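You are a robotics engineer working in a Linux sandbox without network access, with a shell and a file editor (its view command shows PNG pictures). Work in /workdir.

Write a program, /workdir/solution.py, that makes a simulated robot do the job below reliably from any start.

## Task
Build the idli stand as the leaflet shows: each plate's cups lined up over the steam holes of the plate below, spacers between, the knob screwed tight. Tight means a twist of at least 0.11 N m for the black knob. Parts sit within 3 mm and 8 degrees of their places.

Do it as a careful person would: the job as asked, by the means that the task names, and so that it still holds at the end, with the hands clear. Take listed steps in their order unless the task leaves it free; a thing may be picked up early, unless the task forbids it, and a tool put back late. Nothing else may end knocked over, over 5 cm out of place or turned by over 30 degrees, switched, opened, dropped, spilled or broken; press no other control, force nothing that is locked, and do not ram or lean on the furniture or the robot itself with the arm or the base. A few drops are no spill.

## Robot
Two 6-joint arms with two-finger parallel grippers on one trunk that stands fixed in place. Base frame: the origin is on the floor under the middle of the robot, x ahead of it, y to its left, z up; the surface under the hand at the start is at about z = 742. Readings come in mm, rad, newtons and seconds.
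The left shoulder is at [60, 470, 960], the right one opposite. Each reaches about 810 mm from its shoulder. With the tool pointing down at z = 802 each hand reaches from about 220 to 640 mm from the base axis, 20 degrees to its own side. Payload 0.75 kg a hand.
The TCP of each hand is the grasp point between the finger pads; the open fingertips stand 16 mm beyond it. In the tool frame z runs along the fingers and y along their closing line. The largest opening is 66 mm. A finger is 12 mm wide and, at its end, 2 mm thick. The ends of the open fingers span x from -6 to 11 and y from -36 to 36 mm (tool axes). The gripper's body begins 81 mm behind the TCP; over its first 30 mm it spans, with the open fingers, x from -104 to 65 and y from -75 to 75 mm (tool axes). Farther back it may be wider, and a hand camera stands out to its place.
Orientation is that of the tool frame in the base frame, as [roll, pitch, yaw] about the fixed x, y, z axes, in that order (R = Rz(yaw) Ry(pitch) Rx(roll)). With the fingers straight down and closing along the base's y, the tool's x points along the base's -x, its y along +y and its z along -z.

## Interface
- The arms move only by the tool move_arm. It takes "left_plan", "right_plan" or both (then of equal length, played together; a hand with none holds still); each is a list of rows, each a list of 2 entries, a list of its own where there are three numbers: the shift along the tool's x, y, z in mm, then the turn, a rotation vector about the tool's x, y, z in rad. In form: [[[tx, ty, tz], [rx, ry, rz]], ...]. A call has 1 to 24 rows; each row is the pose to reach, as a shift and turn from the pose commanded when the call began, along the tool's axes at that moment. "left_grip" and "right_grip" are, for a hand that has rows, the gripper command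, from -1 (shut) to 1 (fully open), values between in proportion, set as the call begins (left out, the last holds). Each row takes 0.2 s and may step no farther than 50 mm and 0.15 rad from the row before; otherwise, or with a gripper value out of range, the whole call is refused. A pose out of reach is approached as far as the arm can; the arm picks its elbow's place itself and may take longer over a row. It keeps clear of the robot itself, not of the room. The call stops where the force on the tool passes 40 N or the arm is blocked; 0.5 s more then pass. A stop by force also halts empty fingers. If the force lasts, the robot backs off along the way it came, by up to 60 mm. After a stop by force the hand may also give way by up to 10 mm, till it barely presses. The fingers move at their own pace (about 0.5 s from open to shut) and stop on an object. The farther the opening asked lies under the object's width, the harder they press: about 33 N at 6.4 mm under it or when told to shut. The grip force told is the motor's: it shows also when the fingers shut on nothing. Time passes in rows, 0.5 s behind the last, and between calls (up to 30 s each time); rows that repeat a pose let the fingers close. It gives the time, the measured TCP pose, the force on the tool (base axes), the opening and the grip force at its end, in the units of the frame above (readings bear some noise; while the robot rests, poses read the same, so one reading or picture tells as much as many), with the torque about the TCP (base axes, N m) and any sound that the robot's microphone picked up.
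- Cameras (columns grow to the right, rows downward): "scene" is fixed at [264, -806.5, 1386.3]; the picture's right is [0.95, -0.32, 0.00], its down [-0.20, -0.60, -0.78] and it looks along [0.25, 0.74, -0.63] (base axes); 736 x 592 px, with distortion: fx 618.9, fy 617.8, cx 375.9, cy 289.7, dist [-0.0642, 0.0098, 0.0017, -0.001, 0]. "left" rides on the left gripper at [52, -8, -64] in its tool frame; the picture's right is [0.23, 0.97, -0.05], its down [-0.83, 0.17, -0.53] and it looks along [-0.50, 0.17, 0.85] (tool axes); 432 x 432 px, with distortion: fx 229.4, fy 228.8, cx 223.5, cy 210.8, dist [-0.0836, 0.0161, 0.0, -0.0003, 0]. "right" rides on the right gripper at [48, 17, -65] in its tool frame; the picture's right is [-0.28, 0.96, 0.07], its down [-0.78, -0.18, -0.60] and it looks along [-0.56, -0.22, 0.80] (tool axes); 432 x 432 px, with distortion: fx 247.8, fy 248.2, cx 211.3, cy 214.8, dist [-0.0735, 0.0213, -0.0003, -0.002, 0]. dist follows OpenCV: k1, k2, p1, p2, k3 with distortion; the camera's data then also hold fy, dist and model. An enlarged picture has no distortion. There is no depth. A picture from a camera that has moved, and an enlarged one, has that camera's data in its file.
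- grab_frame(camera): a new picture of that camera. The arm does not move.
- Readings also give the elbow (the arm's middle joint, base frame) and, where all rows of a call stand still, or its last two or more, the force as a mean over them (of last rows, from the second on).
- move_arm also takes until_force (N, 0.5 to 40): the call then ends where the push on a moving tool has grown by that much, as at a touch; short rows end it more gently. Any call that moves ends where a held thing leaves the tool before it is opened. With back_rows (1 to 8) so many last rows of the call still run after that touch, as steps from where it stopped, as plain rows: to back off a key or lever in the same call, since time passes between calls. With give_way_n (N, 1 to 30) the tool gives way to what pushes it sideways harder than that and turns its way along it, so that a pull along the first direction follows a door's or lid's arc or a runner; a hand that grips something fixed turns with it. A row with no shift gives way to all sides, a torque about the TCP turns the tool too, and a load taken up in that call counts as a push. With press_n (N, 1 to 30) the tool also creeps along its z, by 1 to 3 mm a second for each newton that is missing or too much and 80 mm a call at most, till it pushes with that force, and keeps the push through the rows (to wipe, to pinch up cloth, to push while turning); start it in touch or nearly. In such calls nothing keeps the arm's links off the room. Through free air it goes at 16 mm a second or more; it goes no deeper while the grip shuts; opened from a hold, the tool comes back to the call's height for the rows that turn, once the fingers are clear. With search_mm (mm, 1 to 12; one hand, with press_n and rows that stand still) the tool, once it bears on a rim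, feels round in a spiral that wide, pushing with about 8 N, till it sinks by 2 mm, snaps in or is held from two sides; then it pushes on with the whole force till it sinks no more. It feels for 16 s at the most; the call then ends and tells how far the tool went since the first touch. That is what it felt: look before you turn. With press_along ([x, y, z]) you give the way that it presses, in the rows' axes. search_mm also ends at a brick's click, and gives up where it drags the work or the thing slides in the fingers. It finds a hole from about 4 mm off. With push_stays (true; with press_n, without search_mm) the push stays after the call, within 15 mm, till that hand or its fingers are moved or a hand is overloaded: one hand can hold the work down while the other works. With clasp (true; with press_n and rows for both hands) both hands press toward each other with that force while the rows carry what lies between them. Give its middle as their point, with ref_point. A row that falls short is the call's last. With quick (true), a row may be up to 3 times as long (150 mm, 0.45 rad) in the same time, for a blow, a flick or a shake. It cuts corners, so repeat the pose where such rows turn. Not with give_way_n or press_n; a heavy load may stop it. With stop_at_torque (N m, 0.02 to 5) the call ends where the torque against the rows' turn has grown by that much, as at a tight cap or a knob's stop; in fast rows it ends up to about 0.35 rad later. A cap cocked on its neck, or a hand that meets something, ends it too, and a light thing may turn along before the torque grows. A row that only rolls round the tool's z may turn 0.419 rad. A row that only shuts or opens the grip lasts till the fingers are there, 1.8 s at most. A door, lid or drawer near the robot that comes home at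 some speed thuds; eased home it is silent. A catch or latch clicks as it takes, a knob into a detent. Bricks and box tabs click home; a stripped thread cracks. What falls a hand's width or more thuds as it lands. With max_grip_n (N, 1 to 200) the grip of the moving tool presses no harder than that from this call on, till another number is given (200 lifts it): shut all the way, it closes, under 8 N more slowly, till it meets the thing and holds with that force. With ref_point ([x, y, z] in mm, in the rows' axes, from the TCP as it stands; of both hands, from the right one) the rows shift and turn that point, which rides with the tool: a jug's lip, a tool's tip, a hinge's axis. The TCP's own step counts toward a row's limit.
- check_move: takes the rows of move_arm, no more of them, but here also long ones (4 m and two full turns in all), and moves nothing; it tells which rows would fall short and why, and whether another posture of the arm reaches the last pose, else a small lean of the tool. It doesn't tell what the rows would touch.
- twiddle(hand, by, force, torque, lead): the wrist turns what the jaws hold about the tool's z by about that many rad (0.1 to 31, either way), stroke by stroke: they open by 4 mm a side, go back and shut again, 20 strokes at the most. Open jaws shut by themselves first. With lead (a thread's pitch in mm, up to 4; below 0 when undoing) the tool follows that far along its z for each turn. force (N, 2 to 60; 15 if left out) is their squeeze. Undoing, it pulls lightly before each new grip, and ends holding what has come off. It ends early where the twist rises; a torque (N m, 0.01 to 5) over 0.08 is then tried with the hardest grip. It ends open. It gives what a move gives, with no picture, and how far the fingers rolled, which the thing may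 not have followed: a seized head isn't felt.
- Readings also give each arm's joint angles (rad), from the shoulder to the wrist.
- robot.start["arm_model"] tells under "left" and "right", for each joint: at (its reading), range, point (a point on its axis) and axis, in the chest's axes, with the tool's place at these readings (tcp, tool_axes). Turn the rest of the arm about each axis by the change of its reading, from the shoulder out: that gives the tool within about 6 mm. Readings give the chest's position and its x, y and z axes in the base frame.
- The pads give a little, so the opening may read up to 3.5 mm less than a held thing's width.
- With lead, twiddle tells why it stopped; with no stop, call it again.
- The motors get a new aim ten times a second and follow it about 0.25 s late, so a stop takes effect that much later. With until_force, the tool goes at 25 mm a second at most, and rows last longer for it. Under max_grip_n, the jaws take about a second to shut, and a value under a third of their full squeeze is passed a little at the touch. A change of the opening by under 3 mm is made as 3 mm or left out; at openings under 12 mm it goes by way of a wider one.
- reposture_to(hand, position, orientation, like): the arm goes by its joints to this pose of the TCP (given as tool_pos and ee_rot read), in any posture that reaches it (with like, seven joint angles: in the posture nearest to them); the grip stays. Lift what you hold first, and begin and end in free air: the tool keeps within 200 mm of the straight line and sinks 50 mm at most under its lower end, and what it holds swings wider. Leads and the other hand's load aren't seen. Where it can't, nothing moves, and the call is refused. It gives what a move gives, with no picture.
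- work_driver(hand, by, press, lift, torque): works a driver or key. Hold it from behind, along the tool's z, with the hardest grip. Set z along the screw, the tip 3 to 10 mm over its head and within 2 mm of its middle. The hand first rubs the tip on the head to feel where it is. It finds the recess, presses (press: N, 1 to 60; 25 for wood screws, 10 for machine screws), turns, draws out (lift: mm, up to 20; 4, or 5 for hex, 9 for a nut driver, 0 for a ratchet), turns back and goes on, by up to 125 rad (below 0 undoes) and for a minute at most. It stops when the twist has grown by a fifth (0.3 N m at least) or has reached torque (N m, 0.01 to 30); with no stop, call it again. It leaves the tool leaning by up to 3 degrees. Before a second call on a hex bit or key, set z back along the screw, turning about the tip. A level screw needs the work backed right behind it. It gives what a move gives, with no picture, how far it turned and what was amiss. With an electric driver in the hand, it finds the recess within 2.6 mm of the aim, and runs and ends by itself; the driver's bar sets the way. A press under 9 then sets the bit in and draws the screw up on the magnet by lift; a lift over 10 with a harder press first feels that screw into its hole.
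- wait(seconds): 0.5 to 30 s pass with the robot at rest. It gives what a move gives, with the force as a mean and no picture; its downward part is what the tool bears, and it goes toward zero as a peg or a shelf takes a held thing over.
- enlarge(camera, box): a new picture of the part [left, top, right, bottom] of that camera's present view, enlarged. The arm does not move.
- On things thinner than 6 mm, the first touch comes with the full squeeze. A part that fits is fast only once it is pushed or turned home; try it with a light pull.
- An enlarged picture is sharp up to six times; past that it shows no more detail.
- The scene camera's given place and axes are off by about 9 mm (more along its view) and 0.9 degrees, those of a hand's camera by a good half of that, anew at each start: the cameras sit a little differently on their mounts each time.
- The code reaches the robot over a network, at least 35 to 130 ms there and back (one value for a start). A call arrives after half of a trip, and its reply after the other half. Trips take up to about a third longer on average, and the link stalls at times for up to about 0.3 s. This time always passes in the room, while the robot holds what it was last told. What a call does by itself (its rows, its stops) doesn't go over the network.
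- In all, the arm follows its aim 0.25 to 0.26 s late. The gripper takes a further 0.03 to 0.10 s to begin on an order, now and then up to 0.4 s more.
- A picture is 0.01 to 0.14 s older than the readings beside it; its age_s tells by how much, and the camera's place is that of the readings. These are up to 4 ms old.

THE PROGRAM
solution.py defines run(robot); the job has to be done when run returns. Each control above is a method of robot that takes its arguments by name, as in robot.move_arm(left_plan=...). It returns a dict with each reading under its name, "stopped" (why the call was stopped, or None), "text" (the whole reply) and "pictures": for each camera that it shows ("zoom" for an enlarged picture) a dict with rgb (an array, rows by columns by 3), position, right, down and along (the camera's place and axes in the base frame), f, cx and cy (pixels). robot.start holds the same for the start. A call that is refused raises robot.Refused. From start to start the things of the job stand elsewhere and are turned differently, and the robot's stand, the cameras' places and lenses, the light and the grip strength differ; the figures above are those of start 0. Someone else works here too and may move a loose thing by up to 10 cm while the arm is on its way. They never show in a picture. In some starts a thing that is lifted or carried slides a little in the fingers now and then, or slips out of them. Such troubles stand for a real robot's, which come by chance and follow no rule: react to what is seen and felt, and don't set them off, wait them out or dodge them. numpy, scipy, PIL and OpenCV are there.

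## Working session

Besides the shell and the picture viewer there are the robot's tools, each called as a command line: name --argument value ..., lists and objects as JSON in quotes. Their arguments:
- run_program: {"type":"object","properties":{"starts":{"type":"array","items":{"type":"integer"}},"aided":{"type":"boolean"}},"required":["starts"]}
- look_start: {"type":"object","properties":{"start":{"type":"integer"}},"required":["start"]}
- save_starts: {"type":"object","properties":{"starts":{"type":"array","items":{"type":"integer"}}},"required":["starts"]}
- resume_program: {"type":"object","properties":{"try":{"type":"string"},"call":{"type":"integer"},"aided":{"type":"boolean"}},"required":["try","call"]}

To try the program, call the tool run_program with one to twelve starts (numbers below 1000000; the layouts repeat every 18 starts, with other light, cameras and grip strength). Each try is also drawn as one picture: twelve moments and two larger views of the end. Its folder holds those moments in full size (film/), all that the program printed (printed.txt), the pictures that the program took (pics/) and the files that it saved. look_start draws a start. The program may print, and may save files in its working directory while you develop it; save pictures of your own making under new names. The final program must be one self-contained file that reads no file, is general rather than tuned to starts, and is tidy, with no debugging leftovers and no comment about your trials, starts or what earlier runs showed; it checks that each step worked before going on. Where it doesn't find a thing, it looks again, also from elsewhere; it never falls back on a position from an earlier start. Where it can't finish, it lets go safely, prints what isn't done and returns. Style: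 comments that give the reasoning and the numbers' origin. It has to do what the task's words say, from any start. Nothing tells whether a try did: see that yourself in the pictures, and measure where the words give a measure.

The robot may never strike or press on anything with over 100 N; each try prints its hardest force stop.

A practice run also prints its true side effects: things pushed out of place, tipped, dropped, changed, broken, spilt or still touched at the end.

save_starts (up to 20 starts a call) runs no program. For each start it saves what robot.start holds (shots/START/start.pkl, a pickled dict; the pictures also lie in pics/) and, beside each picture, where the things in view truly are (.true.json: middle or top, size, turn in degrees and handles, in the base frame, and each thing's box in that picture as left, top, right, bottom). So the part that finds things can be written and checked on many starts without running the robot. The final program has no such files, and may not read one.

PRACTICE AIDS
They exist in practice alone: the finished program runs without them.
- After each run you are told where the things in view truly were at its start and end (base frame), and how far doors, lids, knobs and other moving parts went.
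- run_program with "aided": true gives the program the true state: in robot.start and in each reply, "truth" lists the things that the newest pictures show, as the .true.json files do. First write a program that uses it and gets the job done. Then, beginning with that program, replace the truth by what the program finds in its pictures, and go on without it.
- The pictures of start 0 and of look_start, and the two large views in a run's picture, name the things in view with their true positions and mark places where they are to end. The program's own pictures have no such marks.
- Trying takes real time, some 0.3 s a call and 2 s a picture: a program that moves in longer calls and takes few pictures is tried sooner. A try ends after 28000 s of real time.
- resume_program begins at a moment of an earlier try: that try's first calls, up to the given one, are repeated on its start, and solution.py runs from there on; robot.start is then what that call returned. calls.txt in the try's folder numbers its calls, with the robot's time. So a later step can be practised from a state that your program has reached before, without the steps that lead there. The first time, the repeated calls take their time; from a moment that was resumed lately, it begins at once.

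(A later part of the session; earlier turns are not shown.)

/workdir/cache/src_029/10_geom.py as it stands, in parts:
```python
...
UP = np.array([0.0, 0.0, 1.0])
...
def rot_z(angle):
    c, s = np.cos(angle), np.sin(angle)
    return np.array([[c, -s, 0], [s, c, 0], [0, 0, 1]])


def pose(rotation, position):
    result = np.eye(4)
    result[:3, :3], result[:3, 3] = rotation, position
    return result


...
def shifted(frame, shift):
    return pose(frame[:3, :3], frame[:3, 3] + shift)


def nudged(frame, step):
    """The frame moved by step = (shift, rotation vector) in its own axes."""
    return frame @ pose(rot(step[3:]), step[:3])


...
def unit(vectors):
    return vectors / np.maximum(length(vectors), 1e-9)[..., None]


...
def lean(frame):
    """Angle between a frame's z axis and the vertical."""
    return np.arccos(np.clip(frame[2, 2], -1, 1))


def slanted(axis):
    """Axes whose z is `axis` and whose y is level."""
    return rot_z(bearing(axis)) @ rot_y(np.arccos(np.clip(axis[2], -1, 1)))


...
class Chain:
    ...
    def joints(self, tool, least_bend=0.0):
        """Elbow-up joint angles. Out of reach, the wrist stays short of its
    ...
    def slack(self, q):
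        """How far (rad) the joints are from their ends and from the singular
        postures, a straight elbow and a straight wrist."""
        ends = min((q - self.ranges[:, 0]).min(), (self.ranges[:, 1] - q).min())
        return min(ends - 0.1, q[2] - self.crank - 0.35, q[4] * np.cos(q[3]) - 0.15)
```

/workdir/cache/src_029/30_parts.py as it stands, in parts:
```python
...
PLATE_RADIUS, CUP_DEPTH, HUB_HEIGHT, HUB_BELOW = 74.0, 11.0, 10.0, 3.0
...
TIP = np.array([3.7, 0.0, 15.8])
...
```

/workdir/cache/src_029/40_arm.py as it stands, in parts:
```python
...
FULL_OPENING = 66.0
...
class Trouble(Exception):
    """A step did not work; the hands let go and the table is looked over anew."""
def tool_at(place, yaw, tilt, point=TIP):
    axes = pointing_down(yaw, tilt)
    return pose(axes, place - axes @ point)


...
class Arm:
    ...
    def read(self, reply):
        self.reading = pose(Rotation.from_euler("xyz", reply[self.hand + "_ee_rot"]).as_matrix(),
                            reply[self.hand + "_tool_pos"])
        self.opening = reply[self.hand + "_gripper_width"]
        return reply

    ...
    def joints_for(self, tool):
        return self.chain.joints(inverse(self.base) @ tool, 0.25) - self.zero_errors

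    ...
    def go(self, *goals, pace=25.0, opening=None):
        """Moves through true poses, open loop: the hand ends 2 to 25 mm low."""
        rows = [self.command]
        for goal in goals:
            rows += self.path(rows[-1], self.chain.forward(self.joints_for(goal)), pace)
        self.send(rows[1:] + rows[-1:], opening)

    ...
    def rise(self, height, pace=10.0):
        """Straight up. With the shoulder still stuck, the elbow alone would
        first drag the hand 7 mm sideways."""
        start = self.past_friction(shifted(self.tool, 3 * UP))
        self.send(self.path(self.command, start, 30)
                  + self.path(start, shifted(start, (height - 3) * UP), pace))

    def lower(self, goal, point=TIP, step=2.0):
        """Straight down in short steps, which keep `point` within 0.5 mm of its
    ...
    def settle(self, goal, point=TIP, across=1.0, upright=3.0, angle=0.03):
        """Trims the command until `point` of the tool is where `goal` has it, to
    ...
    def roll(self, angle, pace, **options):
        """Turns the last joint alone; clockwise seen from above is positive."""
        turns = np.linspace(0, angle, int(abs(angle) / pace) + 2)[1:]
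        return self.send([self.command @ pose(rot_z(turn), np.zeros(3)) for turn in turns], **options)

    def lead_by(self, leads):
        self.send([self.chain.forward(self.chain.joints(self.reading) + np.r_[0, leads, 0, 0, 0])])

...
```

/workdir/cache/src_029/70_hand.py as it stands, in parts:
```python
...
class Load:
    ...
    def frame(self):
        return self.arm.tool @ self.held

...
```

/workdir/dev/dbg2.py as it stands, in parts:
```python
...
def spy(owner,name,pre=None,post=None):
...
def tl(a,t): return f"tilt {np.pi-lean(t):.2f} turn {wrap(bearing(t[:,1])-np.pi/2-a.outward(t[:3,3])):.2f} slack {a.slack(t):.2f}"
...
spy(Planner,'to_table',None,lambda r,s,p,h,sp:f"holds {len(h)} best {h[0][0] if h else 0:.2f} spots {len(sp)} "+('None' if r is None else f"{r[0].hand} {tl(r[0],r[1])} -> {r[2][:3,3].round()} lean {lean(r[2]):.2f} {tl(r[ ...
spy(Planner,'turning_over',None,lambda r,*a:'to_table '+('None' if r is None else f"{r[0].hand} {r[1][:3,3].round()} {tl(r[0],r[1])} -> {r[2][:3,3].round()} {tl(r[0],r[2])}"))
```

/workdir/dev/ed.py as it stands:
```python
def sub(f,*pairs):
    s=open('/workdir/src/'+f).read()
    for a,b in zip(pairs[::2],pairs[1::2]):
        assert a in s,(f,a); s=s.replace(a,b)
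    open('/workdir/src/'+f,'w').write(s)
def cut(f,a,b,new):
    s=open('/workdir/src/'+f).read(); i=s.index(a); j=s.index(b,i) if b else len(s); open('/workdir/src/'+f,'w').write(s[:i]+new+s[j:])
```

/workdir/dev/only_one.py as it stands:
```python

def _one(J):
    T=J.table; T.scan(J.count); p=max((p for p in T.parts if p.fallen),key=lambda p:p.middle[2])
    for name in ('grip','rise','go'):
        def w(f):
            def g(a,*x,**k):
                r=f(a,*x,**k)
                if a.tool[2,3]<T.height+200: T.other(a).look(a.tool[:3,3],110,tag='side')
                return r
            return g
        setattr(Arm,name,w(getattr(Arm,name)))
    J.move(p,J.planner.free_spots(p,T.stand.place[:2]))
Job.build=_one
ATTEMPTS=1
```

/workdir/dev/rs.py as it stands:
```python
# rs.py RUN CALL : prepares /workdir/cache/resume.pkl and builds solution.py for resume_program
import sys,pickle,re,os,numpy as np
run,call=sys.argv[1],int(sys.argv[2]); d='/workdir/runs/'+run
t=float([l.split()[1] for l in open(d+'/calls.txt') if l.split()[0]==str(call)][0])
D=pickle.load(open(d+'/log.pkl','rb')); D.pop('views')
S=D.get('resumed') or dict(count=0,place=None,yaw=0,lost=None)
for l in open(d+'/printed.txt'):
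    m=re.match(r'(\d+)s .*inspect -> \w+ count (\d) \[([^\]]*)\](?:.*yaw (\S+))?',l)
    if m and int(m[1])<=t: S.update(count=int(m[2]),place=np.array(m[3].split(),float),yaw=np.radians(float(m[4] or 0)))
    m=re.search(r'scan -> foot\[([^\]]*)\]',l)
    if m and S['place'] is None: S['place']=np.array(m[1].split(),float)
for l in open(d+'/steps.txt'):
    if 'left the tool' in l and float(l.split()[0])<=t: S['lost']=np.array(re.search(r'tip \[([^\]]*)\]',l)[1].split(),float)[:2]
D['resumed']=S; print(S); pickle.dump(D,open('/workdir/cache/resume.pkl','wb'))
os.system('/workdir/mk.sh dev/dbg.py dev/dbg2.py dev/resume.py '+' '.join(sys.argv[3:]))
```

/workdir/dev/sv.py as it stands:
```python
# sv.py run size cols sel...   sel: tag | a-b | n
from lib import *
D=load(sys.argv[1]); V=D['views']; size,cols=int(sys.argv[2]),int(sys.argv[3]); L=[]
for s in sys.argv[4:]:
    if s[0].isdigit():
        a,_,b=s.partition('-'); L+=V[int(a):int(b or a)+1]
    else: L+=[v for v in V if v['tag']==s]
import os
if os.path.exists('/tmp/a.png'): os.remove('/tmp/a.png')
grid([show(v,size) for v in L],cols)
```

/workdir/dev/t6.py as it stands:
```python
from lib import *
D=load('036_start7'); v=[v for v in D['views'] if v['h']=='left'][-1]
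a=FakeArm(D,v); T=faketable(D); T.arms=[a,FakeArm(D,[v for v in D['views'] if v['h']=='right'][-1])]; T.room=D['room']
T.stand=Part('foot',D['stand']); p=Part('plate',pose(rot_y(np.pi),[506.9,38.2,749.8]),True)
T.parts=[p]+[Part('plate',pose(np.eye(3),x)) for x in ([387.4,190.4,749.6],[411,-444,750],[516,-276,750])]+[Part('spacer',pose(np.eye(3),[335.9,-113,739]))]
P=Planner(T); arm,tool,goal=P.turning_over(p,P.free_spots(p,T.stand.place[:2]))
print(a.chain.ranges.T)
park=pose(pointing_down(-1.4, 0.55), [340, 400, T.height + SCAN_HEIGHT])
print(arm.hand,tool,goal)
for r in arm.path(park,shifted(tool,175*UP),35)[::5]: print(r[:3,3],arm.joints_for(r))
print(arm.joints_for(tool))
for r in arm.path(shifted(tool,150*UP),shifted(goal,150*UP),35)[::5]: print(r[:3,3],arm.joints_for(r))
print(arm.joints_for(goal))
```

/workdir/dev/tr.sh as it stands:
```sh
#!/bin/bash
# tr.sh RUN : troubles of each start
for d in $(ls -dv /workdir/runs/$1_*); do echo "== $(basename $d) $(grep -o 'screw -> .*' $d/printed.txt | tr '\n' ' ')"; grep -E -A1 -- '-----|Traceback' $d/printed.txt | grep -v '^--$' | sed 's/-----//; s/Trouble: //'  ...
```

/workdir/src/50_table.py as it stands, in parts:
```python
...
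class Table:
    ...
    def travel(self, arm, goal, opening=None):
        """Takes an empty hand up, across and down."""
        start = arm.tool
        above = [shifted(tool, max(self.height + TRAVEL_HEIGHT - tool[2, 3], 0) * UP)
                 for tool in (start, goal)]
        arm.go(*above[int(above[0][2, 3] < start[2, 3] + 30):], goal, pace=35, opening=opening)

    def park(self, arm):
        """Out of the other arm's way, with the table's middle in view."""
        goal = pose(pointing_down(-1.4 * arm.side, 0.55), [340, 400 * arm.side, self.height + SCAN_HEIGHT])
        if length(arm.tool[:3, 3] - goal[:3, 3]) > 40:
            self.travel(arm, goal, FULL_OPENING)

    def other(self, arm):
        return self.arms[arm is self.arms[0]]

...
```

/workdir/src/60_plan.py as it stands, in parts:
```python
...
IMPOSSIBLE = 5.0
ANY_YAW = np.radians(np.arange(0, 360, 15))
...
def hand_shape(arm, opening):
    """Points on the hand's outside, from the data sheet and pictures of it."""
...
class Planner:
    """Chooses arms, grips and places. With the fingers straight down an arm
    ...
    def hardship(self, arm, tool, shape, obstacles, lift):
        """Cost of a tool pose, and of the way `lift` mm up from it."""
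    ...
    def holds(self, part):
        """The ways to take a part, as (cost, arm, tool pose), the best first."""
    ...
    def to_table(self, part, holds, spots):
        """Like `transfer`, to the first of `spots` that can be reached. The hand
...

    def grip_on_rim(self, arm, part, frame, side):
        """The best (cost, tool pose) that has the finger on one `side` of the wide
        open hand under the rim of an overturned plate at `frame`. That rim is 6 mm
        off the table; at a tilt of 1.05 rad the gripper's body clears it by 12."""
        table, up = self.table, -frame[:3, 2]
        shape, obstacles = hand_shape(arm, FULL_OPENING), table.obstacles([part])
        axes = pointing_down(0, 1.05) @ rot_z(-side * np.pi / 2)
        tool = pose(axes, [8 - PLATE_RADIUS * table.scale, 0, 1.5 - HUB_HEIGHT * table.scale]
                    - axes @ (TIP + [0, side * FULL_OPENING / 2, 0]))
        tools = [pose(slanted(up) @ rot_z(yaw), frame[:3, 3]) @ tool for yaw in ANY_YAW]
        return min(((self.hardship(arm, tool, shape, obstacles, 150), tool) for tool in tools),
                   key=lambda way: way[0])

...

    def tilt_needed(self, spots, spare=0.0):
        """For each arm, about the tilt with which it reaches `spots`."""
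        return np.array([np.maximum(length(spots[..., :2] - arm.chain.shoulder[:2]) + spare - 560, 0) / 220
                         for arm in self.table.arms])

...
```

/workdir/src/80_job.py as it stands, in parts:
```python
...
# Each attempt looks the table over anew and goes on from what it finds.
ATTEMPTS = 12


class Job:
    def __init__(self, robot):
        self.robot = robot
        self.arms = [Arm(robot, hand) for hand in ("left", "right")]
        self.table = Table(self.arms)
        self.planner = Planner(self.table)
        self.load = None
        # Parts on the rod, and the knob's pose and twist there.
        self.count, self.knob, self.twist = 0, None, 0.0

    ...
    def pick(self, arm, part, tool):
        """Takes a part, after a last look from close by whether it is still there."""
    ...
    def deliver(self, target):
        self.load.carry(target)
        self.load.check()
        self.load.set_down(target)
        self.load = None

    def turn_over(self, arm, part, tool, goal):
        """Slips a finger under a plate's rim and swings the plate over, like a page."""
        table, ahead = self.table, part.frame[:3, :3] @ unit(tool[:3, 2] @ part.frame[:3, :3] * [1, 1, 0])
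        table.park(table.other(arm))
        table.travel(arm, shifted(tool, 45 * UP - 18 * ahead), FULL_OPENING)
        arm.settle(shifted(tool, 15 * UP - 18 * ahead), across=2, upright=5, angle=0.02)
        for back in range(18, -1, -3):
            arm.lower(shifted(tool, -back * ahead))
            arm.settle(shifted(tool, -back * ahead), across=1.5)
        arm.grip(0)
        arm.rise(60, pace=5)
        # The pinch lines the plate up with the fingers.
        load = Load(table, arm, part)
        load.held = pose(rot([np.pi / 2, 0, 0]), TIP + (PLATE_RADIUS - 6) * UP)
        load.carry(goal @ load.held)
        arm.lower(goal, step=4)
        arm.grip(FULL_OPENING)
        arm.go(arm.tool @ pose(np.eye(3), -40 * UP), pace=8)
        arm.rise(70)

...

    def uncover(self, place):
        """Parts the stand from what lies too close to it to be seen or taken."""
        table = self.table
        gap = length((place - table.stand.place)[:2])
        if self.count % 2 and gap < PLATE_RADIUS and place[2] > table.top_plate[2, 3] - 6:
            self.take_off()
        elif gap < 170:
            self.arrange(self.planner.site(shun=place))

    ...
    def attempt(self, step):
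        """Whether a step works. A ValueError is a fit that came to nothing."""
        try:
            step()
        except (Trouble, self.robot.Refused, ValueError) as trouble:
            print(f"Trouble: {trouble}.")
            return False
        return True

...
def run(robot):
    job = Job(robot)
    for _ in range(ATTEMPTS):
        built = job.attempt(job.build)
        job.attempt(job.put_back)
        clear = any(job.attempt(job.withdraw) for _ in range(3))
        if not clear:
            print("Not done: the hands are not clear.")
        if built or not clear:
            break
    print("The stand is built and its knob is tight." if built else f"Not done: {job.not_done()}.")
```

```bash
cd /workdir/dev; cat > /tmp/e.py <<'E'
from ed import *
cut('60_plan.py','    def grip_on_rim','    def tilt_needed','''    def grip_on_rim(self, part):
        """(arm, tool pose, roll) or None. So rolled, the wide open hand has one
        fingertip under the rim of an overturned plate. That rim is 6 mm off the
        table; at a tilt of 1.05 rad the gripper's body clears the table by 12."""
        table, ways = self.table, []
        under = np.array([8 - PLATE_RADIUS * table.scale, 0, 1.5 - HUB_HEIGHT * table.scale])
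        grip, obstacles = tool_at(under, 0, 1.05, [FULL_OPENING / 2, 0, TIP[2]]), table.obstacles([part])
        for arm, yaw in itertools.product(table.arms, ANY_YAW):
            tool = pose(slanted(-part.frame[:3, 2]) @ rot_z(yaw), part.place) @ grip
            if abs(arm.joints_for(tool)[5]) < 1.2:
                ways.append((sum(self.hardship(arm, nudged(tool, [0, 0, 0, 0, 0, roll]), hand_shape(arm, FULL_OPENING),
                                               obstacles, 140) for roll in (-np.pi / 2, np.pi / 2)) / 2, arm, tool))
        cost, *way = min(ways, key=lambda way: way[0])
        return way if cost < IMPOSSIBLE else None

''')
cut('80_job.py','    def turn_over','    def uncover','''    def turn_over(self, arm, tool):
        """Slips a finger under a plate's rim, pinches it and rolls it right side up."""
        table, ahead = self.table, unit(tool[:3, 2] * [1, 1, 0])
        before, after = (nudged(tool, [0, 0, 0, 0, 0, roll]) for roll in (-np.pi / 2, np.pi / 2))
        table.park(table.other(arm))
        table.travel(arm, shifted(tool, 140 * UP), FULL_OPENING)
        arm.roll(-np.pi / 2, 0.15)
        arm.go(shifted(before, 45 * UP - 18 * ahead))
        arm.settle(shifted(before, 15 * UP - 18 * ahead), across=2, upright=5, angle=0.02)
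        for back in range(18, -1, -3):
            arm.lower(shifted(before, -back * ahead))
            arm.settle(shifted(before, -back * ahead), across=1.5)
        arm.grip(0)
        # Half way round, the plate reaches 110 mm below the fingertips.
        arm.rise(130, pace=8)
        arm.roll(np.pi, 0.12)
        arm.go(shifted(after, 75 * UP), pace=10)
        arm.lower(shifted(after, 8 * UP), step=4)
        arm.grip(FULL_OPENING)
        arm.go(nudged(arm.tool, [0, 0, -50, 0, 0, 0]), shifted(after, 140 * UP), pace=10)
        arm.roll(-np.pi / 2, 0.15)

    def move(self, part, spots):
        """Puts a part, or the stand, on one of `spots`, and returns the arm that did.
        An overturned plate is only turned over where it lies."""
        planner, overturned = self.planner, part.kind == "plate" and lean(part.frame) > np.pi / 2
        plan = planner.grip_on_rim(part) if overturned else planner.to_table(part, planner.holds(part), spots)
        if plan is None:
            if part is not self.table.stand:
                self.uncover(part.middle)
            raise Trouble(f"no arm can move the {part.kind} from where it is")
        if overturned:
            self.turn_over(*plan)
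        else:
            self.pick(plan[0], part, plan[1])
            self.deliver(plan[2])
        return plan[0]

''')
s=open('dbg2.py').read(); i=s.index("spy(Planner,'turning_over'")
open('dbg2.py','w').write(s[:i]+'''spy(Planner,'grip_on_rim',None,lambda r,*a:'to_table '+('None' if r is None else f"{r[0].hand} {r[1][:3,3].round()} {tl(r[0],r[1])}"))\n''')
s=open('only_one.py').read().replace("('grip','rise','go')","('grip','rise','go','roll')"); open('only_one.py','w').write(s)
E
PYTHONPATH=. python /tmp/e.py; python rs.py 030_start7 598 dev/only_one.py
```

```text
2159 solution.py
{'count': 0, 'place': array([330.48,  10.98, 739.25]), 'yaw': np.float64(0.0), 'lost': None}
```

resume_program --try "030_start7" --call 598 --aided true

```text
start 7: the program ran to its end; ended at 613 s after 64 calls; force stops 0; side effects: none; picture: runs/037_start7/film.png
truly, at the start (base frame, mm): idli stand foot middle [519.0, -69.0, 805.0], turned -81.0 degrees; idli plate middle [548.0, 111.0, 749.0], turned -120.0 degrees; steel spacer middle [335.0, -6.0, 747.0], turned -98.0 degrees; idli plate middle [517.0, -274.0, 749.0], turned -41.0 degrees; steel spacer middle [398.0, -66.0, 747.0], turned -51.0 degrees; idli plate middle [389.0, 193.0, 749.0], turned -9.0 degrees; steel spacer middle [331.0, -126.0, 747.0], turned -139.0 degrees; idli plate middle [414.0, -442.0, 749.0], turned -95.0 degrees; black knob middle [362.0, -206.0, 752.0], turned -132.0 degrees; leaflet middle [795.0, -235.0, 866.0], turned -108.0 degrees
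truly, at the end (base frame, mm): idli stand foot middle [331.0, 13.0, 805.0], turned -61.0 degrees; idli plate middle [509.0, 41.0, 749.0], turned -164.0 degrees; steel spacer middle [337.0, -111.0, 747.0], turned -123.0 degrees; idli plate middle [518.0, -274.0, 749.0], turned -40.0 degrees; steel spacer middle [254.0, -310.0, 747.0], turned -177.0 degrees; idli plate middle [389.0, 193.0, 749.0], turned -9.0 degrees; steel spacer middle [395.0, -270.0, 747.0], turned 14.0 degrees; idli plate middle [414.0, -442.0, 749.0], turned -95.0 degrees; black knob middle [367.0, -470.0, 763.0], turned -15.0 degrees
```

```bash
cd /workdir; grep -v '^\s*$' runs/037_start7/printed.txt | tail -6 | cut -c1-250; cd dev; cat > /tmp/t.py <<'E'
exec(open('t6.py').read().split('P=Planner')[0])
P=Planner(T); table=T; part=p
under = np.array([8 - PLATE_RADIUS * table.scale, 0, 1.5 - HUB_HEIGHT * table.scale])
grip, obstacles = tool_at(under, 0, 1.05, [FULL_OPENING / 2, 0, TIP[2]]), table.obstacles([part])
for arm, yaw in itertools.product(table.arms, ANY_YAW):
    tool = pose(slanted(-part.frame[:3, 2]) @ rot_z(yaw), part.place) @ grip
    if arm.slack(tool)>-0.1: print(arm.hand,tool[:3,3].round(),arm.joints_for(tool),[round(P.hardship(arm, nudged(tool, np.array([0, 0, 0, 0, 0, roll])), hand_shape(arm, FULL_OPENING),obstacles, 140),1) for roll in (-np.pi / 2, np.pi / 2)])
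E
PYTHONPATH=. python /tmp/t.py
```

```text
  File "solution.py", line 1384, in grip_on_rim
    cost, *way = min(ways, key=lambda way: way[0])
                 ~~~^^^^^^^^^^^^^^^^^^^^^^^^^^^^^^
ValueError: min() iterable argument is empty
Trouble: min() iterable argument is empty.
Not done: still to go on the rod: plate, spacer, plate, spacer, plate, spacer, plate, knob; the knob is not tight.Traceback (most recent call last):
  File "/tmp/t.py", line 1, in <module>
    exec(open('t6.py').read().split('P=Planner')[0])
    ~~~~^^^^^^^^^^^^^^^^^^^^^^^^^^^^^^^^^^^^^^^^^^^^
  File "<string>", line 1, in <module>
  File "/workdir/dev/lib.py", line 2, in <module>
    for _f in sorted(glob.glob('/workdir/src/[1-8]*.py')): exec(compile(open(_f).read(),_f,'exec'))
                                                           ~~~~^^^^^^^^^^^^^^^^^^^^^^^^^^^^^^^^^^^^
  File "/workdir/src/10_geom.py", line 4, in <module>
    import cv2
ModuleNotFoundError: No module named 'cv2'
```

```bash
cd /workdir/dev; cat > e_.py <<'E'
from ed import *
cut('60_plan.py','    def grip_on_rim','    def tilt_needed','''    def grip_on_rim(self, part):
        """The arm for an overturned plate and three tool poses, or None: one with
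        level fingers, and that one rolled each way, so that the wide open hand has a
        fingertip under the rim. The rim is 6 mm off the table; at a tilt of 1.05 rad
        the gripper's body clears the table by 12."""
        table, ways = self.table, []
        under = np.array([8 - PLATE_RADIUS * table.scale, 0, 1.5 - HUB_HEIGHT * table.scale])
        grip, obstacles = tool_at(under, 0, 1.05, [FULL_OPENING / 2, 0, TIP[2]]), table.obstacles([part])
        for arm, yaw in itertools.product(table.arms, ANY_YAW):
            level = pose(slanted(-part.frame[:3, 2]) @ rot_z(yaw), part.place) @ grip
            rolled = [nudged(level, [0, 0, 0, 0, 0, roll]) for roll in (-np.pi / 2, np.pi / 2)]
            costs = [self.hardship(arm, tool, hand_shape(arm, FULL_OPENING), obstacles, 140) for tool in rolled]
            ways.append((max(costs) + IMPOSSIBLE * (arm.slack(shifted(level, 200 * UP)) < 0), arm, level, *rolled))
        cost, *way = min(ways, key=lambda way: way[0])
        return way if cost < IMPOSSIBLE else None

''')
sub('80_job.py','def turn_over(self, arm, tool):','def turn_over(self, arm, level, before, after):',
'''unit(tool[:3, 2] * [1, 1, 0])
        before, after = (nudged(tool, [0, 0, 0, 0, 0, roll]) for roll in (-np.pi / 2, np.pi / 2))''','unit(level[:3, 2] * [1, 1, 0])',
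'''shifted(tool, 140 * UP), FULL_OPENING)
        arm.roll(-np.pi / 2, 0.15)''','''shifted(level, 140 * UP), FULL_OPENING)
        arm.roll_to(before)''','arm.roll(np.pi, 0.12)','arm.roll_to(after)','arm.roll(-np.pi / 2, 0.15)','arm.roll_to(level)')
sub('40_arm.py','    def lead_by(','''    def roll_to(self, tool):
        self.roll(self.joints_for(tool)[5] - self.chain.joints(self.command)[5], 0.12)

    def lead_by(''')
sub('40_arm.py','''        self.roll(self.joints_for(tool)[5] - self''','''        """Rolls into the axes of a pose above or below this one."""
        self.roll(self.joints_for(pose(tool[:3, :3], self.tool[:3, 3]))[5] - self''')
E
python e_.py; cat > t7.py <<'E'
exec(open('t6.py').read().split('P=Planner')[0])
P=Planner(T); r=P.grip_on_rim(p); print(r and [(t[:3,3],r[0].joints_for(t)) for t in r[1:]])
E
python t7.py; python rs.py 030_start7 598 dev/only_one.py
```

```text
[(array([522.52,  96.5 , 778.18]), array([-0.38,  1.11,  1.04, -1.18,  1.2 ,  2.08])), (array([522.52,  96.5 , 778.18]), array([-0.38,  1.11,  1.04, -1.18,  1.2 ,  0.51])), (array([522.52,  96.5 , 778.18]), array([-0.38,  1.11,  1.04, -1.18,  1.2 , -2.63]))]
2163 solution.py
{'count': 0, 'place': array([330.48,  10.98, 739.25]), 'yaw': np.float64(0.0), 'lost': None}
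```

resume_program --try "030_start7" --call 598 --aided true

```text
start 7: the program ran to its end; ended at 707 s after 158 calls; force stops 0; side effects: none; picture: runs/038_start7/film.png
truly, at the start (base frame, mm): idli stand foot middle [519.0, -69.0, 805.0], turned -81.0 degrees; idli plate middle [548.0, 111.0, 749.0], turned -120.0 degrees; steel spacer middle [335.0, -6.0, 747.0], turned -98.0 degrees; idli plate middle [517.0, -274.0, 749.0], turned -41.0 degrees; steel spacer middle [398.0, -66.0, 747.0], turned -51.0 degrees; idli plate middle [389.0, 193.0, 749.0], turned -9.0 degrees; steel spacer middle [331.0, -126.0, 747.0], turned -139.0 degrees; idli plate middle [414.0, -442.0, 749.0], turned -95.0 degrees; black knob middle [362.0, -206.0, 752.0], turned -132.0 degrees; leaflet middle [795.0, -235.0, 866.0], turned -108.0 degrees
truly, at the end (base frame, mm): idli stand foot middle [331.0, 13.0, 805.0], turned -61.0 degrees; idli plate middle [503.0, 41.0, 749.0], turned -47.0 degrees; steel spacer middle [337.0, -111.0, 747.0], turned -123.0 degrees; idli plate middle [518.0, -274.0, 749.0], turned -40.0 degrees; steel spacer middle [254.0, -310.0, 747.0], turned -177.0 degrees; idli plate middle [389.0, 193.0, 749.0], turned -9.0 degrees; steel spacer middle [395.0, -270.0, 747.0], turned 14.0 degrees; idli plate middle [414.0, -442.0, 749.0], turned -95.0 degrees; black knob middle [367.0, -470.0, 763.0], turned -15.0 degrees
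```

```bash
cd /workdir; grep -v '^\s*$' runs/038_start7/printed.txt | tail -14 | cut -c1-200; cd dev; python sv.py 038_start7 260 4 side
```

```text
601s v40 note spacer [ 335.9 -113.5  739.3] lean 0.00
611s v46   unexplained -> [ 394. -272.]
611s v46   scan -> foot[330.  10. 739.] plate[507.  39. 749.]! pppss
611s v46 move ======= plate[507.  39. 749.]!(([430. 380.], [380. 390.], [430. 430.], [390. 460.]))
611s v46   grip_on_rim -> to_table left [523.  97. 778.] tilt 1.05 turn -1.15 slack 0.02
626s v49   lower -> True gap [-0.69  1.01 -0.15] lag -7.3 tilt 1.05 turn 0.39 slack 0.03 w 65.7
626s v49   lower -> True gap [ 0.07  3.92 -0.15] lag -7.3 tilt 1.05 turn 0.39 slack 0.03 w 65.7
628s v49   lower -> True gap [1.03 2.12 0.3 ] lag -6.3 tilt 1.05 turn 0.40 slack 0.03 w 65.7
630s v49   lower -> True gap [1.58 4.01 0.22] lag -8.4 tilt 1.05 turn 0.40 slack 0.02 w 65.7
639s v49   lower -> True gap [-1.45 -0.56 -0.24] lag -9.7 tilt 1.05 turn 0.41 slack 0.02 w 65.3
648s v49   lower -> True gap [ 2.86  5.18 -0.38] lag -11.4 tilt 1.05 turn 0.41 slack 0.02 w 65.0
653s v49   lower -> True gap [-0.25  2.01 -0.18] lag -11.7 tilt 1.05 turn 0.42 slack 0.02 w 65.3
685s v53   lower -> True gap [0.5  0.39 0.73] lag -7.2 tilt 1.05 turn -2.72 slack 0.04 w 3.6
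The stand is built and its knob is tight.
```

View /tmp/a.png

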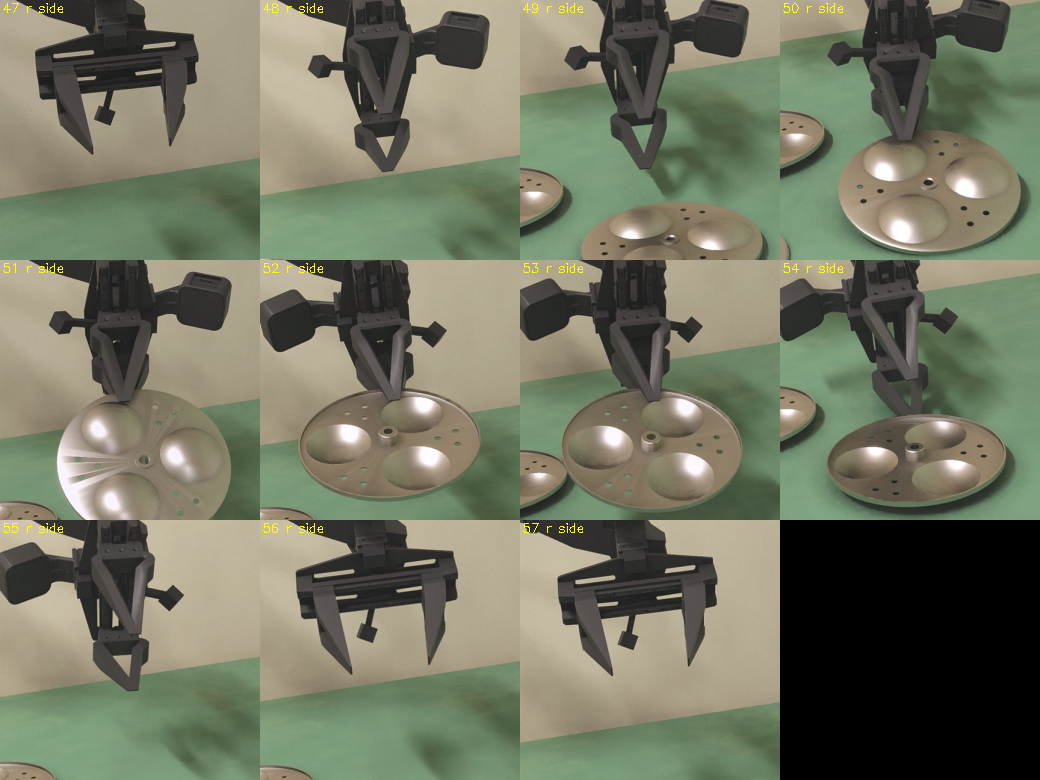

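```bash
cd /workdir/dev; cat > e_.py <<'E'
from ed import *
sub('80_job.py','''ATTEMPTS = 12
''','''# The same trouble at the same stage is not tried more than a few times.
ATTEMPTS, REPEATS = 12, 4
''','''        self.load = None
        # Parts on''','''        self.load, self.troubles = None, Counter()
        # Parts on''','''            print(f"Trouble: {trouble}.")
''','''            print(f"Trouble: {trouble}.")
            self.troubles[self.count, str(trouble)] += 1
''','''        if built or not clear:
''','''        if built or not clear or max(job.troubles.values()) >= REPEATS:
''')
sub('80_job.py','''        arm.grip(0)
        # Half way''','''        arm.grip(0)
        # Half way''')
E
python e_.py; cd ..; cp -r src cache/src_039; ./mk.sh dev/dbg.py dev/dbg2.py
```

```text
2129 solution.py
```

run_program --starts '[18,19,20,21,22,23,24,25,26,27,28,29]'

```text
start 18: the program ran to its end; ended at 1190 s after 970 calls; force stops 0; side effects: none; picture: runs/039_start18/film.png
truly, at the start (base frame, mm): idli stand foot middle [493.0, -49.0, 808.0], turned -9.0 degrees; idli plate middle [507.0, 101.0, 752.0], turned -77.0 degrees; steel spacer middle [344.0, 114.0, 750.0], turned 44.0 degrees; idli plate middle [509.0, -240.0, 752.0], turned -27.0 degrees; steel spacer middle [372.0, 131.0, 750.0], turned 6.0 degrees; idli plate middle [439.0, 274.0, 752.0], turned -4.0 degrees; steel spacer middle [266.0, -149.0, 750.0], turned -101.0 degrees; idli plate middle [328.0, -366.0, 752.0], turned -75.0 degrees; black knob middle [295.0, -5.0, 755.0], turned -92.0 degrees
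truly, at the end (base frame, mm): idli stand foot middle [321.0, -10.0, 808.0], turned 7.0 degrees; idli plate middle [321.0, -10.0, 765.0], turned -107.0 degrees; steel spacer middle [321.0, -9.0, 783.0], turned -31.0 degrees; idli plate middle [321.0, -9.0, 793.0], turned -46.0 degrees; steel spacer middle [321.0, -9.0, 811.0], turned 4.0 degrees; idli plate middle [321.0, -9.0, 821.0], turned 13.0 degrees; steel spacer middle [321.0, -10.0, 839.0], turned -100.0 degrees; idli plate middle [320.0, -10.0, 849.0], turned -47.0 degrees; black knob middle [321.0, -10.0, 872.0], turned -29.0 degrees

start 19: the program ran to its end; ended at 953 s after 799 calls; force stops 0; side effects: none; picture: runs/039_start19/film.png
truly, at the start (base frame, mm): idli stand foot middle [556.0, -162.0, 817.0], turned -109.0 degrees; idli plate middle [554.0, 50.0, 759.0], turned -79.0 degrees; steel spacer middle [335.0, 21.0, 756.0], turned -54.0 degrees; idli plate middle [504.0, -367.0, 759.0], turned -19.0 degrees; steel spacer middle [285.0, -114.0, 756.0], turned -52.0 degrees; idli plate middle [415.0, 170.0, 759.0], turned 7.0 degrees; steel spacer middle [372.0, -342.0, 756.0], turned -81.0 degrees; idli plate middle [307.0, -450.0, 759.0], turned -76.0 degrees; black knob middle [319.0, -288.0, 762.0], turned 18.0 degrees
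truly, at the end (base frame, mm): idli stand foot middle [403.0, -71.0, 817.0], turned -94.0 degrees; idli plate middle [403.0, -71.0, 773.0], turned -89.0 degrees; steel spacer middle [402.0, -72.0, 791.0], turned -58.0 degrees; idli plate middle [402.0, -71.0, 831.0], turned 30.0 degrees; steel spacer middle [402.0, -71.0, 820.0], turned -60.0 degrees; idli plate middle [402.0, -71.0, 802.0], turned -30.0 degrees; idli plate middle [403.0, -71.0, 859.0], turned -30.0 degrees; black knob middle [403.0, -71.0, 883.0], turned 109.0 degrees

start 20: the program ran to its end; ended at 1019 s after 847 calls; force stops 0; side effects: none; picture: runs/039_start20/film.png
truly, at the start (base frame, mm): idli stand foot middle [434.0, 27.0, 805.0], turned -97.0 degrees; idli plate middle [502.0, 210.0, 748.0], turned -94.0 degrees; steel spacer middle [346.0, 157.0, 746.0], turned 97.0 degrees; idli plate middle [465.0, -170.0, 748.0], turned -27.0 degrees; steel spacer middle [278.0, 67.0, 746.0], turned -84.0 degrees; idli plate middle [363.0, 339.0, 748.0], turned -14.0 degrees; steel spacer middle [332.0, -162.0, 746.0], turned -104.0 degrees; idli plate middle [366.0, -333.0, 748.0], turned -74.0 degrees; black knob middle [320.0, -83.0, 751.0], turned 75.0 degrees; leaflet middle [755.0, 88.0, 863.0], turned -89.0 degrees
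truly, at the end (base frame, mm): idli stand foot middle [397.0, 57.0, 805.0], turned -96.0 degrees; idli plate middle [397.0, 57.0, 762.0], turned -121.0 degrees; steel spacer middle [397.0, 57.0, 780.0], turned 75.0 degrees; idli plate middle [397.0, 56.0, 790.0], turned -64.0 degrees; steel spacer middle [397.0, 57.0, 808.0], turned -45.0 degrees; idli plate middle [397.0, 58.0, 819.0], turned -4.0 degrees; idli plate middle [397.0, 57.0, 847.0], turned 56.0 degrees; black knob middle [397.0, 57.0, 870.0], turned -37.0 degrees

start 21: the program ran to its end; ended at 977 s after 785 calls; force stops 0; side effects: none; picture: runs/039_start21/film.png
truly, at the start (base frame, mm): idli stand foot middle [453.0, -14.0, 812.0], turned -97.0 degrees; idli plate middle [537.0, 146.0, 755.0], turned -86.0 degrees; steel spacer middle [311.0, -22.0, 753.0], turned -125.0 degrees; idli plate middle [545.0, -231.0, 755.0], turned -62.0 degrees; steel spacer middle [408.0, 62.0, 753.0], turned -108.0 degrees; idli plate middle [384.0, 205.0, 755.0], turned 17.0 degrees; steel spacer middle [305.0, -125.0, 753.0], turned -77.0 degrees; idli plate middle [349.0, -376.0, 755.0], turned -82.0 degrees; black knob middle [387.0, -173.0, 758.0], turned -56.0 degrees
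truly, at the end (base frame, mm): idli stand foot middle [316.0, -2.0, 812.0], turned -91.0 degrees; idli plate middle [316.0, -3.0, 797.0], turned -63.0 degrees; steel spacer middle [315.0, -2.0, 843.0], turned -116.0 degrees; idli plate middle [316.0, -2.0, 825.0], turned -3.0 degrees; steel spacer middle [315.0, -2.0, 787.0], turned -136.0 degrees; idli plate middle [316.0, -2.0, 769.0], turned -3.0 degrees; steel spacer middle [315.0, -3.0, 815.0], turned -75.0 degrees; idli plate middle [315.0, -2.0, 854.0], turned -64.0 degrees; black knob middle [316.0, -2.0, 877.0], turned 161.0 degrees

start 22: the program ran to its end; ended at 974 s after 934 calls; force stops 0; side effects: none; picture: runs/039_start22/film.png
truly, at the start (base frame, mm): idli stand foot middle [441.0, -75.0, 806.0], turned -90.0 degrees; idli plate middle [486.0, 115.0, 750.0], turned -106.0 degrees; steel spacer middle [349.0, 80.0, 747.0], turned -152.0 degrees; idli plate middle [451.0, -254.0, 750.0], turned -40.0 degrees; steel spacer middle [227.0, -8.0, 747.0], turned -55.0 degrees; idli plate middle [319.0, 258.0, 750.0], turned 12.0 degrees; steel spacer middle [327.0, -189.0, 747.0], turned 34.0 degrees; idli plate middle [351.0, -399.0, 750.0], turned -79.0 degrees; black knob middle [287.0, -113.0, 753.0], turned -78.0 degrees; leaflet middle [736.0, 87.0, 868.0], turned -76.0 degrees
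truly, at the end (base frame, mm): idli stand foot middle [439.0, -78.0, 806.0], turned -90.0 degrees; idli plate middle [438.0, -77.0, 791.0], turned -88.0 degrees; steel spacer middle [438.0, -77.0, 809.0], turned -156.0 degrees; idli plate middle [439.0, -78.0, 763.0], turned -28.0 degrees; idli plate middle [438.0, -77.0, 847.0], turned -88.0 degrees; steel spacer middle [439.0, -77.0, 781.0], turned 27.0 degrees; idli plate middle [439.0, -77.0, 819.0], turned -28.0 degrees; black knob middle [439.0, -78.0, 870.0], turned 39.0 degrees

start 23: the program ran to its end; ended at 966 s after 780 calls; force stops 0; side effects: none; picture: runs/039_start23/film.png
truly, at the start (base frame, mm): idli stand foot middle [474.0, 27.0, 802.0], turned -94.0 degrees; idli plate middle [548.0, 200.0, 747.0], turned -74.0 degrees; steel spacer middle [259.0, 151.0, 744.0], turned -46.0 degrees; idli plate middle [539.0, -175.0, 747.0], turned -33.0 degrees; steel spacer middle [392.0, 84.0, 744.0], turned -50.0 degrees; idli plate middle [363.0, 382.0, 747.0], turned -5.0 degrees; steel spacer middle [310.0, -133.0, 744.0], turned -50.0 degrees; idli plate middle [330.0, -271.0, 747.0], turned -83.0 degrees; black knob middle [331.0, 60.0, 750.0], turned 127.0 degrees
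truly, at the end (base frame, mm): idli stand foot middle [414.0, -76.0, 802.0], turned -114.0 degrees; idli plate middle [414.0, -76.0, 815.0], turned -144.0 degrees; idli plate middle [414.0, -76.0, 760.0], turned -24.0 degrees; steel spacer middle [414.0, -76.0, 805.0], turned -31.0 degrees; idli plate middle [414.0, -76.0, 843.0], turned 35.0 degrees; idli plate middle [414.0, -76.0, 788.0], turned -84.0 degrees; black knob middle [414.0, -76.0, 866.0], turned -61.0 degrees

start 24: the program ran to its end; ended at 938 s after 796 calls; force stops 0; side effects: none; picture: runs/039_start24/film.png
truly, at the start (base frame, mm): idli stand foot middle [364.0, -107.0, 801.0], turned -88.0 degrees; idli plate middle [504.0, 86.0, 747.0], turned -100.0 degrees; steel spacer middle [279.0, 26.0, 745.0], turned -68.0 degrees; idli plate middle [456.0, -269.0, 747.0], turned -46.0 degrees; steel spacer middle [389.0, 52.0, 745.0], turned -138.0 degrees; idli plate middle [307.0, 197.0, 747.0], turned 23.0 degrees; steel spacer middle [243.0, -158.0, 745.0], turned 83.0 degrees; idli plate middle [331.0, -397.0, 747.0], turned -78.0 degrees; black knob middle [241.0, -86.0, 750.0], turned -45.0 degrees; leaflet middle [739.0, -57.0, 866.0], turned -74.0 degrees
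truly, at the end (base frame, mm): idli stand foot middle [387.0, -64.0, 801.0], turned -97.0 degrees; idli plate middle [387.0, -64.0, 760.0], turned -125.0 degrees; steel spacer middle [387.0, -64.0, 804.0], turned -86.0 degrees; idli plate middle [387.0, -64.0, 787.0], turned -65.0 degrees; steel spacer middle [387.0, -64.0, 777.0], turned -172.0 degrees; idli plate middle [387.0, -64.0, 814.0], turned 117.0 degrees; idli plate middle [387.0, -64.0, 840.0], turned -64.0 degrees; black knob middle [387.0, -64.0, 863.0], turned -26.0 degrees

start 25: the program ran to its end; ended at 902 s after 806 calls; force stops 0; side effects: none; picture: runs/039_start25/film.png
truly, at the start (base frame, mm): idli stand foot middle [519.0, -69.0, 805.0], turned -81.0 degrees; idli plate middle [548.0, 111.0, 749.0], turned -120.0 degrees; steel spacer middle [335.0, -5.0, 747.0], turned -98.0 degrees; idli plate middle [517.0, -274.0, 749.0], turned -41.0 degrees; steel spacer middle [398.0, -66.0, 747.0], turned -51.0 degrees; idli plate middle [389.0, 193.0, 749.0], turned -9.0 degrees; steel spacer middle [331.0, -126.0, 747.0], turned -139.0 degrees; idli plate middle [414.0, -442.0, 749.0], turned -95.0 degrees; black knob middle [362.0, -206.0, 752.0], turned -132.0 degrees
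truly, at the end (base frame, mm): idli stand foot middle [313.0, 14.0, 805.0], turned -64.0 degrees; idli plate middle [313.0, 15.0, 790.0], turned -94.0 degrees; steel spacer middle [312.0, 13.0, 836.0], turned -90.0 degrees; idli plate middle [312.0, 13.0, 818.0], turned -34.0 degrees; steel spacer middle [313.0, 14.0, 780.0], turned -41.0 degrees; idli plate middle [313.0, 14.0, 762.0], turned -33.0 degrees; steel spacer middle [312.0, 13.0, 808.0], turned -123.0 degrees; idli plate middle [313.0, 14.0, 846.0], turned -94.0 degrees; black knob middle [312.0, 14.0, 869.0], turned 70.0 degrees

start 26: the program ran to its end; ended at 1233 s after 991 calls; force stops 0; side effects: none; picture: runs/039_start26/film.png
truly, at the start (base frame, mm): idli stand foot middle [559.0, -51.0, 798.0], turned 7.0 degrees; idli plate middle [521.0, 142.0, 741.0], turned -94.0 degrees; steel spacer middle [283.0, -3.0, 739.0], turned -127.0 degrees; idli plate middle [493.0, -258.0, 741.0], turned -49.0 degrees; steel spacer middle [424.0, -28.0, 739.0], turned 132.0 degrees; idli plate middle [332.0, 218.0, 741.0], turned 11.0 degrees; steel spacer middle [340.0, -238.0, 739.0], turned 60.0 degrees; idli plate middle [338.0, -385.0, 741.0], turned -76.0 degrees; black knob middle [272.0, -46.0, 744.0], turned 79.0 degrees; leaflet middle [778.0, -65.0, 862.0], turned -94.0 degrees
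truly, at the end (base frame, mm): idli stand foot middle [384.0, 65.0, 798.0], turned 29.0 degrees; idli plate middle [384.0, 65.0, 755.0], turned -106.0 degrees; steel spacer middle [384.0, 65.0, 773.0], turned -99.0 degrees; idli plate middle [384.0, 65.0, 812.0], turned 13.0 degrees; steel spacer middle [384.0, 65.0, 802.0], turned 52.0 degrees; idli plate middle [385.0, 65.0, 783.0], turned -46.0 degrees; idli plate middle [385.0, 65.0, 840.0], turned 73.0 degrees; black knob middle [384.0, 65.0, 864.0], turned -147.0 degrees

start 27: the program ran to its end; ended at 1106 s after 1028 calls; force stops 0; side effects: none; picture: runs/039_start27/film.png
truly, at the start (base frame, mm): idli stand foot middle [481.0, -43.0, 803.0], turned -109.0 degrees; idli plate middle [548.0, 136.0, 745.0], turned -69.0 degrees; steel spacer middle [315.0, 46.0, 743.0], turned -135.0 degrees; idli plate middle [542.0, -238.0, 745.0], turned -54.0 degrees; steel spacer middle [337.0, -93.0, 743.0], turned -156.0 degrees; idli plate middle [379.0, 219.0, 745.0], turned 6.0 degrees; steel spacer middle [320.0, -175.0, 743.0], turned -70.0 degrees; idli plate middle [399.0, -334.0, 745.0], turned -79.0 degrees; black knob middle [394.0, -127.0, 748.0], turned 140.0 degrees
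truly, at the end (base frame, mm): idli stand foot middle [314.0, 23.0, 803.0], turned -94.0 degrees; idli plate middle [314.0, 23.0, 788.0], turned -75.0 degrees; steel spacer middle [314.0, 23.0, 835.0], turned -106.0 degrees; idli plate middle [314.0, 22.0, 816.0], turned -16.0 degrees; steel spacer middle [314.0, 22.0, 777.0], turned -135.0 degrees; idli plate middle [314.0, 22.0, 759.0], turned -15.0 degrees; steel spacer middle [314.0, 23.0, 806.0], turned -50.0 degrees; idli plate middle [314.0, 23.0, 845.0], turned -76.0 degrees; black knob middle [314.0, 23.0, 869.0], turned -64.0 degrees

start 28: the program ran to its end; ended at 1040 s after 956 calls; force stops 0; side effects: none; picture: runs/039_start28/film.png
truly, at the start (base frame, mm): idli stand foot middle [386.0, 83.0, 806.0], turned -99.0 degrees; idli plate middle [479.0, 274.0, 749.0], turned -96.0 degrees; steel spacer middle [241.0, 88.0, 746.0], turned -127.0 degrees; idli plate middle [465.0, -76.0, 749.0], turned -76.0 degrees; steel spacer middle [301.0, 24.0, 746.0], turned 126.0 degrees; idli plate middle [281.0, 374.0, 749.0], turned -7.0 degrees; steel spacer middle [313.0, -97.0, 746.0], turned 96.0 degrees; idli plate middle [327.0, -202.0, 749.0], turned -55.0 degrees; black knob middle [240.0, -1.0, 752.0], turned -64.0 degrees
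truly, at the end (base frame, mm): idli stand foot middle [383.0, 82.0, 806.0], turned -102.0 degrees; idli plate middle [383.0, 82.0, 763.0], turned -123.0 degrees; steel spacer middle [384.0, 82.0, 781.0], turned -128.0 degrees; idli plate middle [383.0, 82.0, 791.0], turned -62.0 degrees; steel spacer middle [382.0, 83.0, 809.0], turned 178.0 degrees; idli plate middle [383.0, 82.0, 848.0], turned -63.0 degrees; steel spacer middle [383.0, 82.0, 838.0], turned 103.0 degrees; idli plate middle [383.0, 82.0, 820.0], turned -3.0 degrees; black knob middle [383.0, 82.0, 872.0], turned 31.0 degrees

start 29: the program ran to its end; ended at 967 s after 925 calls; force stops 0; side effects: none; picture: runs/039_start29/film.png
truly, at the start (base frame, mm): idli stand foot middle [425.0, -16.0, 796.0], turned -101.0 degrees; idli plate middle [465.0, 159.0, 740.0], turned -90.0 degrees; steel spacer middle [339.0, 145.0, 738.0], turned -43.0 degrees; idli plate middle [544.0, -228.0, 740.0], turned -27.0 degrees; steel spacer middle [227.0, -69.0, 738.0], turned -94.0 degrees; idli plate middle [307.0, 257.0, 740.0], turned 28.0 degrees; steel spacer middle [374.0, -178.0, 738.0], turned -68.0 degrees; idli plate middle [378.0, -345.0, 740.0], turned -50.0 degrees; black knob middle [318.0, -79.0, 743.0], turned 58.0 degrees; leaflet middle [767.0, -55.0, 857.0], turned -95.0 degrees
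truly, at the end (base frame, mm): idli stand foot middle [329.0, -9.0, 796.0], turned -93.0 degrees; idli plate middle [329.0, -8.0, 754.0], turned -121.0 degrees; steel spacer middle [328.0, -8.0, 799.0], turned -62.0 degrees; idli plate middle [329.0, -8.0, 809.0], turned -1.0 degrees; steel spacer middle [328.0, -9.0, 772.0], turned -19.0 degrees; idli plate middle [329.0, -9.0, 782.0], turned 60.0 degrees; steel spacer middle [328.0, -9.0, 827.0], turned -49.0 degrees; idli plate middle [328.0, -9.0, 837.0], turned -62.0 degrees; black knob middle [329.0, -9.0, 860.0], turned 126.0 degrees
```

```bash
cd /workdir; dev/tr.sh 039; ls runs/039_start18; grep -h "left the tool" runs/039_*/steps.txt | cut -c1-60; grep -il thud runs/039_*/steps.txt
```

```text
== 039_start18 screw -> twist 0.190 gap 0.3 
   566s v160   the left arm did not finish a move (stopped in row 18 (left hand): the held thing left the tool; the commanded pose is now the measured
== 039_start19 screw -> twist 0.000 gap 0.3 screw -> twist 0.199 gap 0.2 
== 039_start20 screw -> twist 0.194 gap -0.0 
   205s v94   the foot is not in the hand.
== 039_start21 screw -> twist 0.197 gap 0.5 
== 039_start22 screw -> twist 0.226 gap 0.4 
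   575s v184   a plate is not seen where it was.
== 039_start23 screw -> twist 0.188 gap 0.5 
== 039_start24 screw -> twist 0.191 gap 0.1 
== 039_start25 screw -> twist 0.214 gap 1.0 
== 039_start26 screw -> twist 0.193 gap 0.6 
   206s v88   the left arm did not finish a move (stopped in row 1 (left hand): the held thing left the tool; the commanded pose is now the measured o
     x1 more
   580s v195   a plate is not seen where it was.
== 039_start27 screw -> twist 0.204 gap 0.2 
   585s v190   a spacer is not seen where it was.
== 039_start28 screw -> twist 0.184 gap 0.8 
   267s v118   a plate is not seen where it was.
== 039_start29 screw -> twist 0.184 gap 0.7 
cal3_317.6_232.1.pkl
calls.txt
film
film.png
log.pkl
pics
printed.txt
solution.py
steps.txt
566.2 l go<carry 34 tip [377.4 125.8 847.5] ax [-1.3  1. ] y
206.1 l go<carry 28 tip [419.3 -27.9 756. ] ax [ 13.5 -18.1]
513.8 l go<carry 27 tip [329.9 217.5 763.4] ax [0.  0.1] yaw
```

```bash
cd /workdir; for d in runs/039_*; do echo -n "$(basename $d): "; grep -E "twist ->|tighten ->" $d/printed.txt | awk '{if($3=="tighten")printf "=> %s | ",$5; else printf "%.2f ",$5}'; echo; done; grep -E -B3 -A12 "twist 0.000" runs/039_start19/printed.txt | cut -c1-170
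```

```text
039_start18: 0.03 -0.01 0.10 0.12 0.11 0.14 0.14 0.18 0.13 0.18 0.13 0.19 0.24 0.20 => 0.190 | 
039_start19: -0.01 0.03 0.20 0.17 0.15 0.19 0.21 0.26 => 0.199 | 
039_start20: 0.02 -0.01 0.16 0.12 0.14 0.13 0.16 0.17 0.14 0.20 0.21 => 0.194 | 
039_start21: 0.05 0.06 0.13 0.15 0.13 0.14 0.22 0.20 0.25 0.28 => 0.197 | 
039_start22: -0.00 0.03 0.13 0.11 0.13 0.15 0.20 0.17 0.24 0.26 => 0.226 | 
039_start23: 0.03 0.02 0.11 0.15 0.15 0.19 0.16 0.21 0.21 => 0.188 | 
039_start24: 0.01 0.02 0.08 0.12 0.11 0.10 0.09 0.11 0.14 0.10 0.16 0.16 0.15 0.17 0.14 0.16 0.19 0.19 0.21 0.21 => 0.191 | 
039_start25: 0.01 0.02 0.16 0.15 0.16 0.16 0.19 0.23 0.26 => 0.214 | 
039_start26: -0.00 0.01 0.19 0.17 0.14 0.17 0.18 0.18 0.22 0.19 => 0.193 | 
039_start27: 0.04 0.00 0.12 0.13 0.18 0.20 0.20 0.23 0.25 => 0.204 | 
039_start28: 0.03 0.04 0.13 0.18 0.16 0.15 0.22 0.24 => 0.184 | 
039_start29: 0.04 0.00 0.11 0.13 0.12 0.13 0.14 0.20 0.20 0.20 => 0.184 | 
726s v220   lower -> True gap [ 0.29 -0.24 -0.54] lag -3.7 tilt 0.00 turn -0.07 slack 0.45 w 49.9
891s v222   knob_on_hub -> [-0.22 -0.51  0.27] 0.85
891s v222   inspect -> right count 8 [407.69 -70.52 859.94] lean [0.   0.06] yaw -119.9 z/s 112.1 [0.30 0.85 0.84 0.20]
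892s v222   screw -> twist 0.000 gap 0.3
892s v222 screw =========== 
900s v222   lower -> True gap [-1.01  0.39  0.51] lag -3.5 tilt 0.00 turn 0.21 slack 0.46 w 49.9
902s v222   lower -> True gap [-0.43 -0.34 -0.39] lag -4.3 tilt 0.00 turn 0.21 slack 0.45 w 49.9
914s v222   twist -> -0.006
914s v222   twist -> 0.026
921s v222   twist -> 0.198
923s v222   twist -> 0.168
926s v222   twist -> 0.153
929s v222   twist -> 0.189
932s v222   twist -> 0.209
934s v222   twist -> 0.258
934s v222   tighten -> 0.199
```

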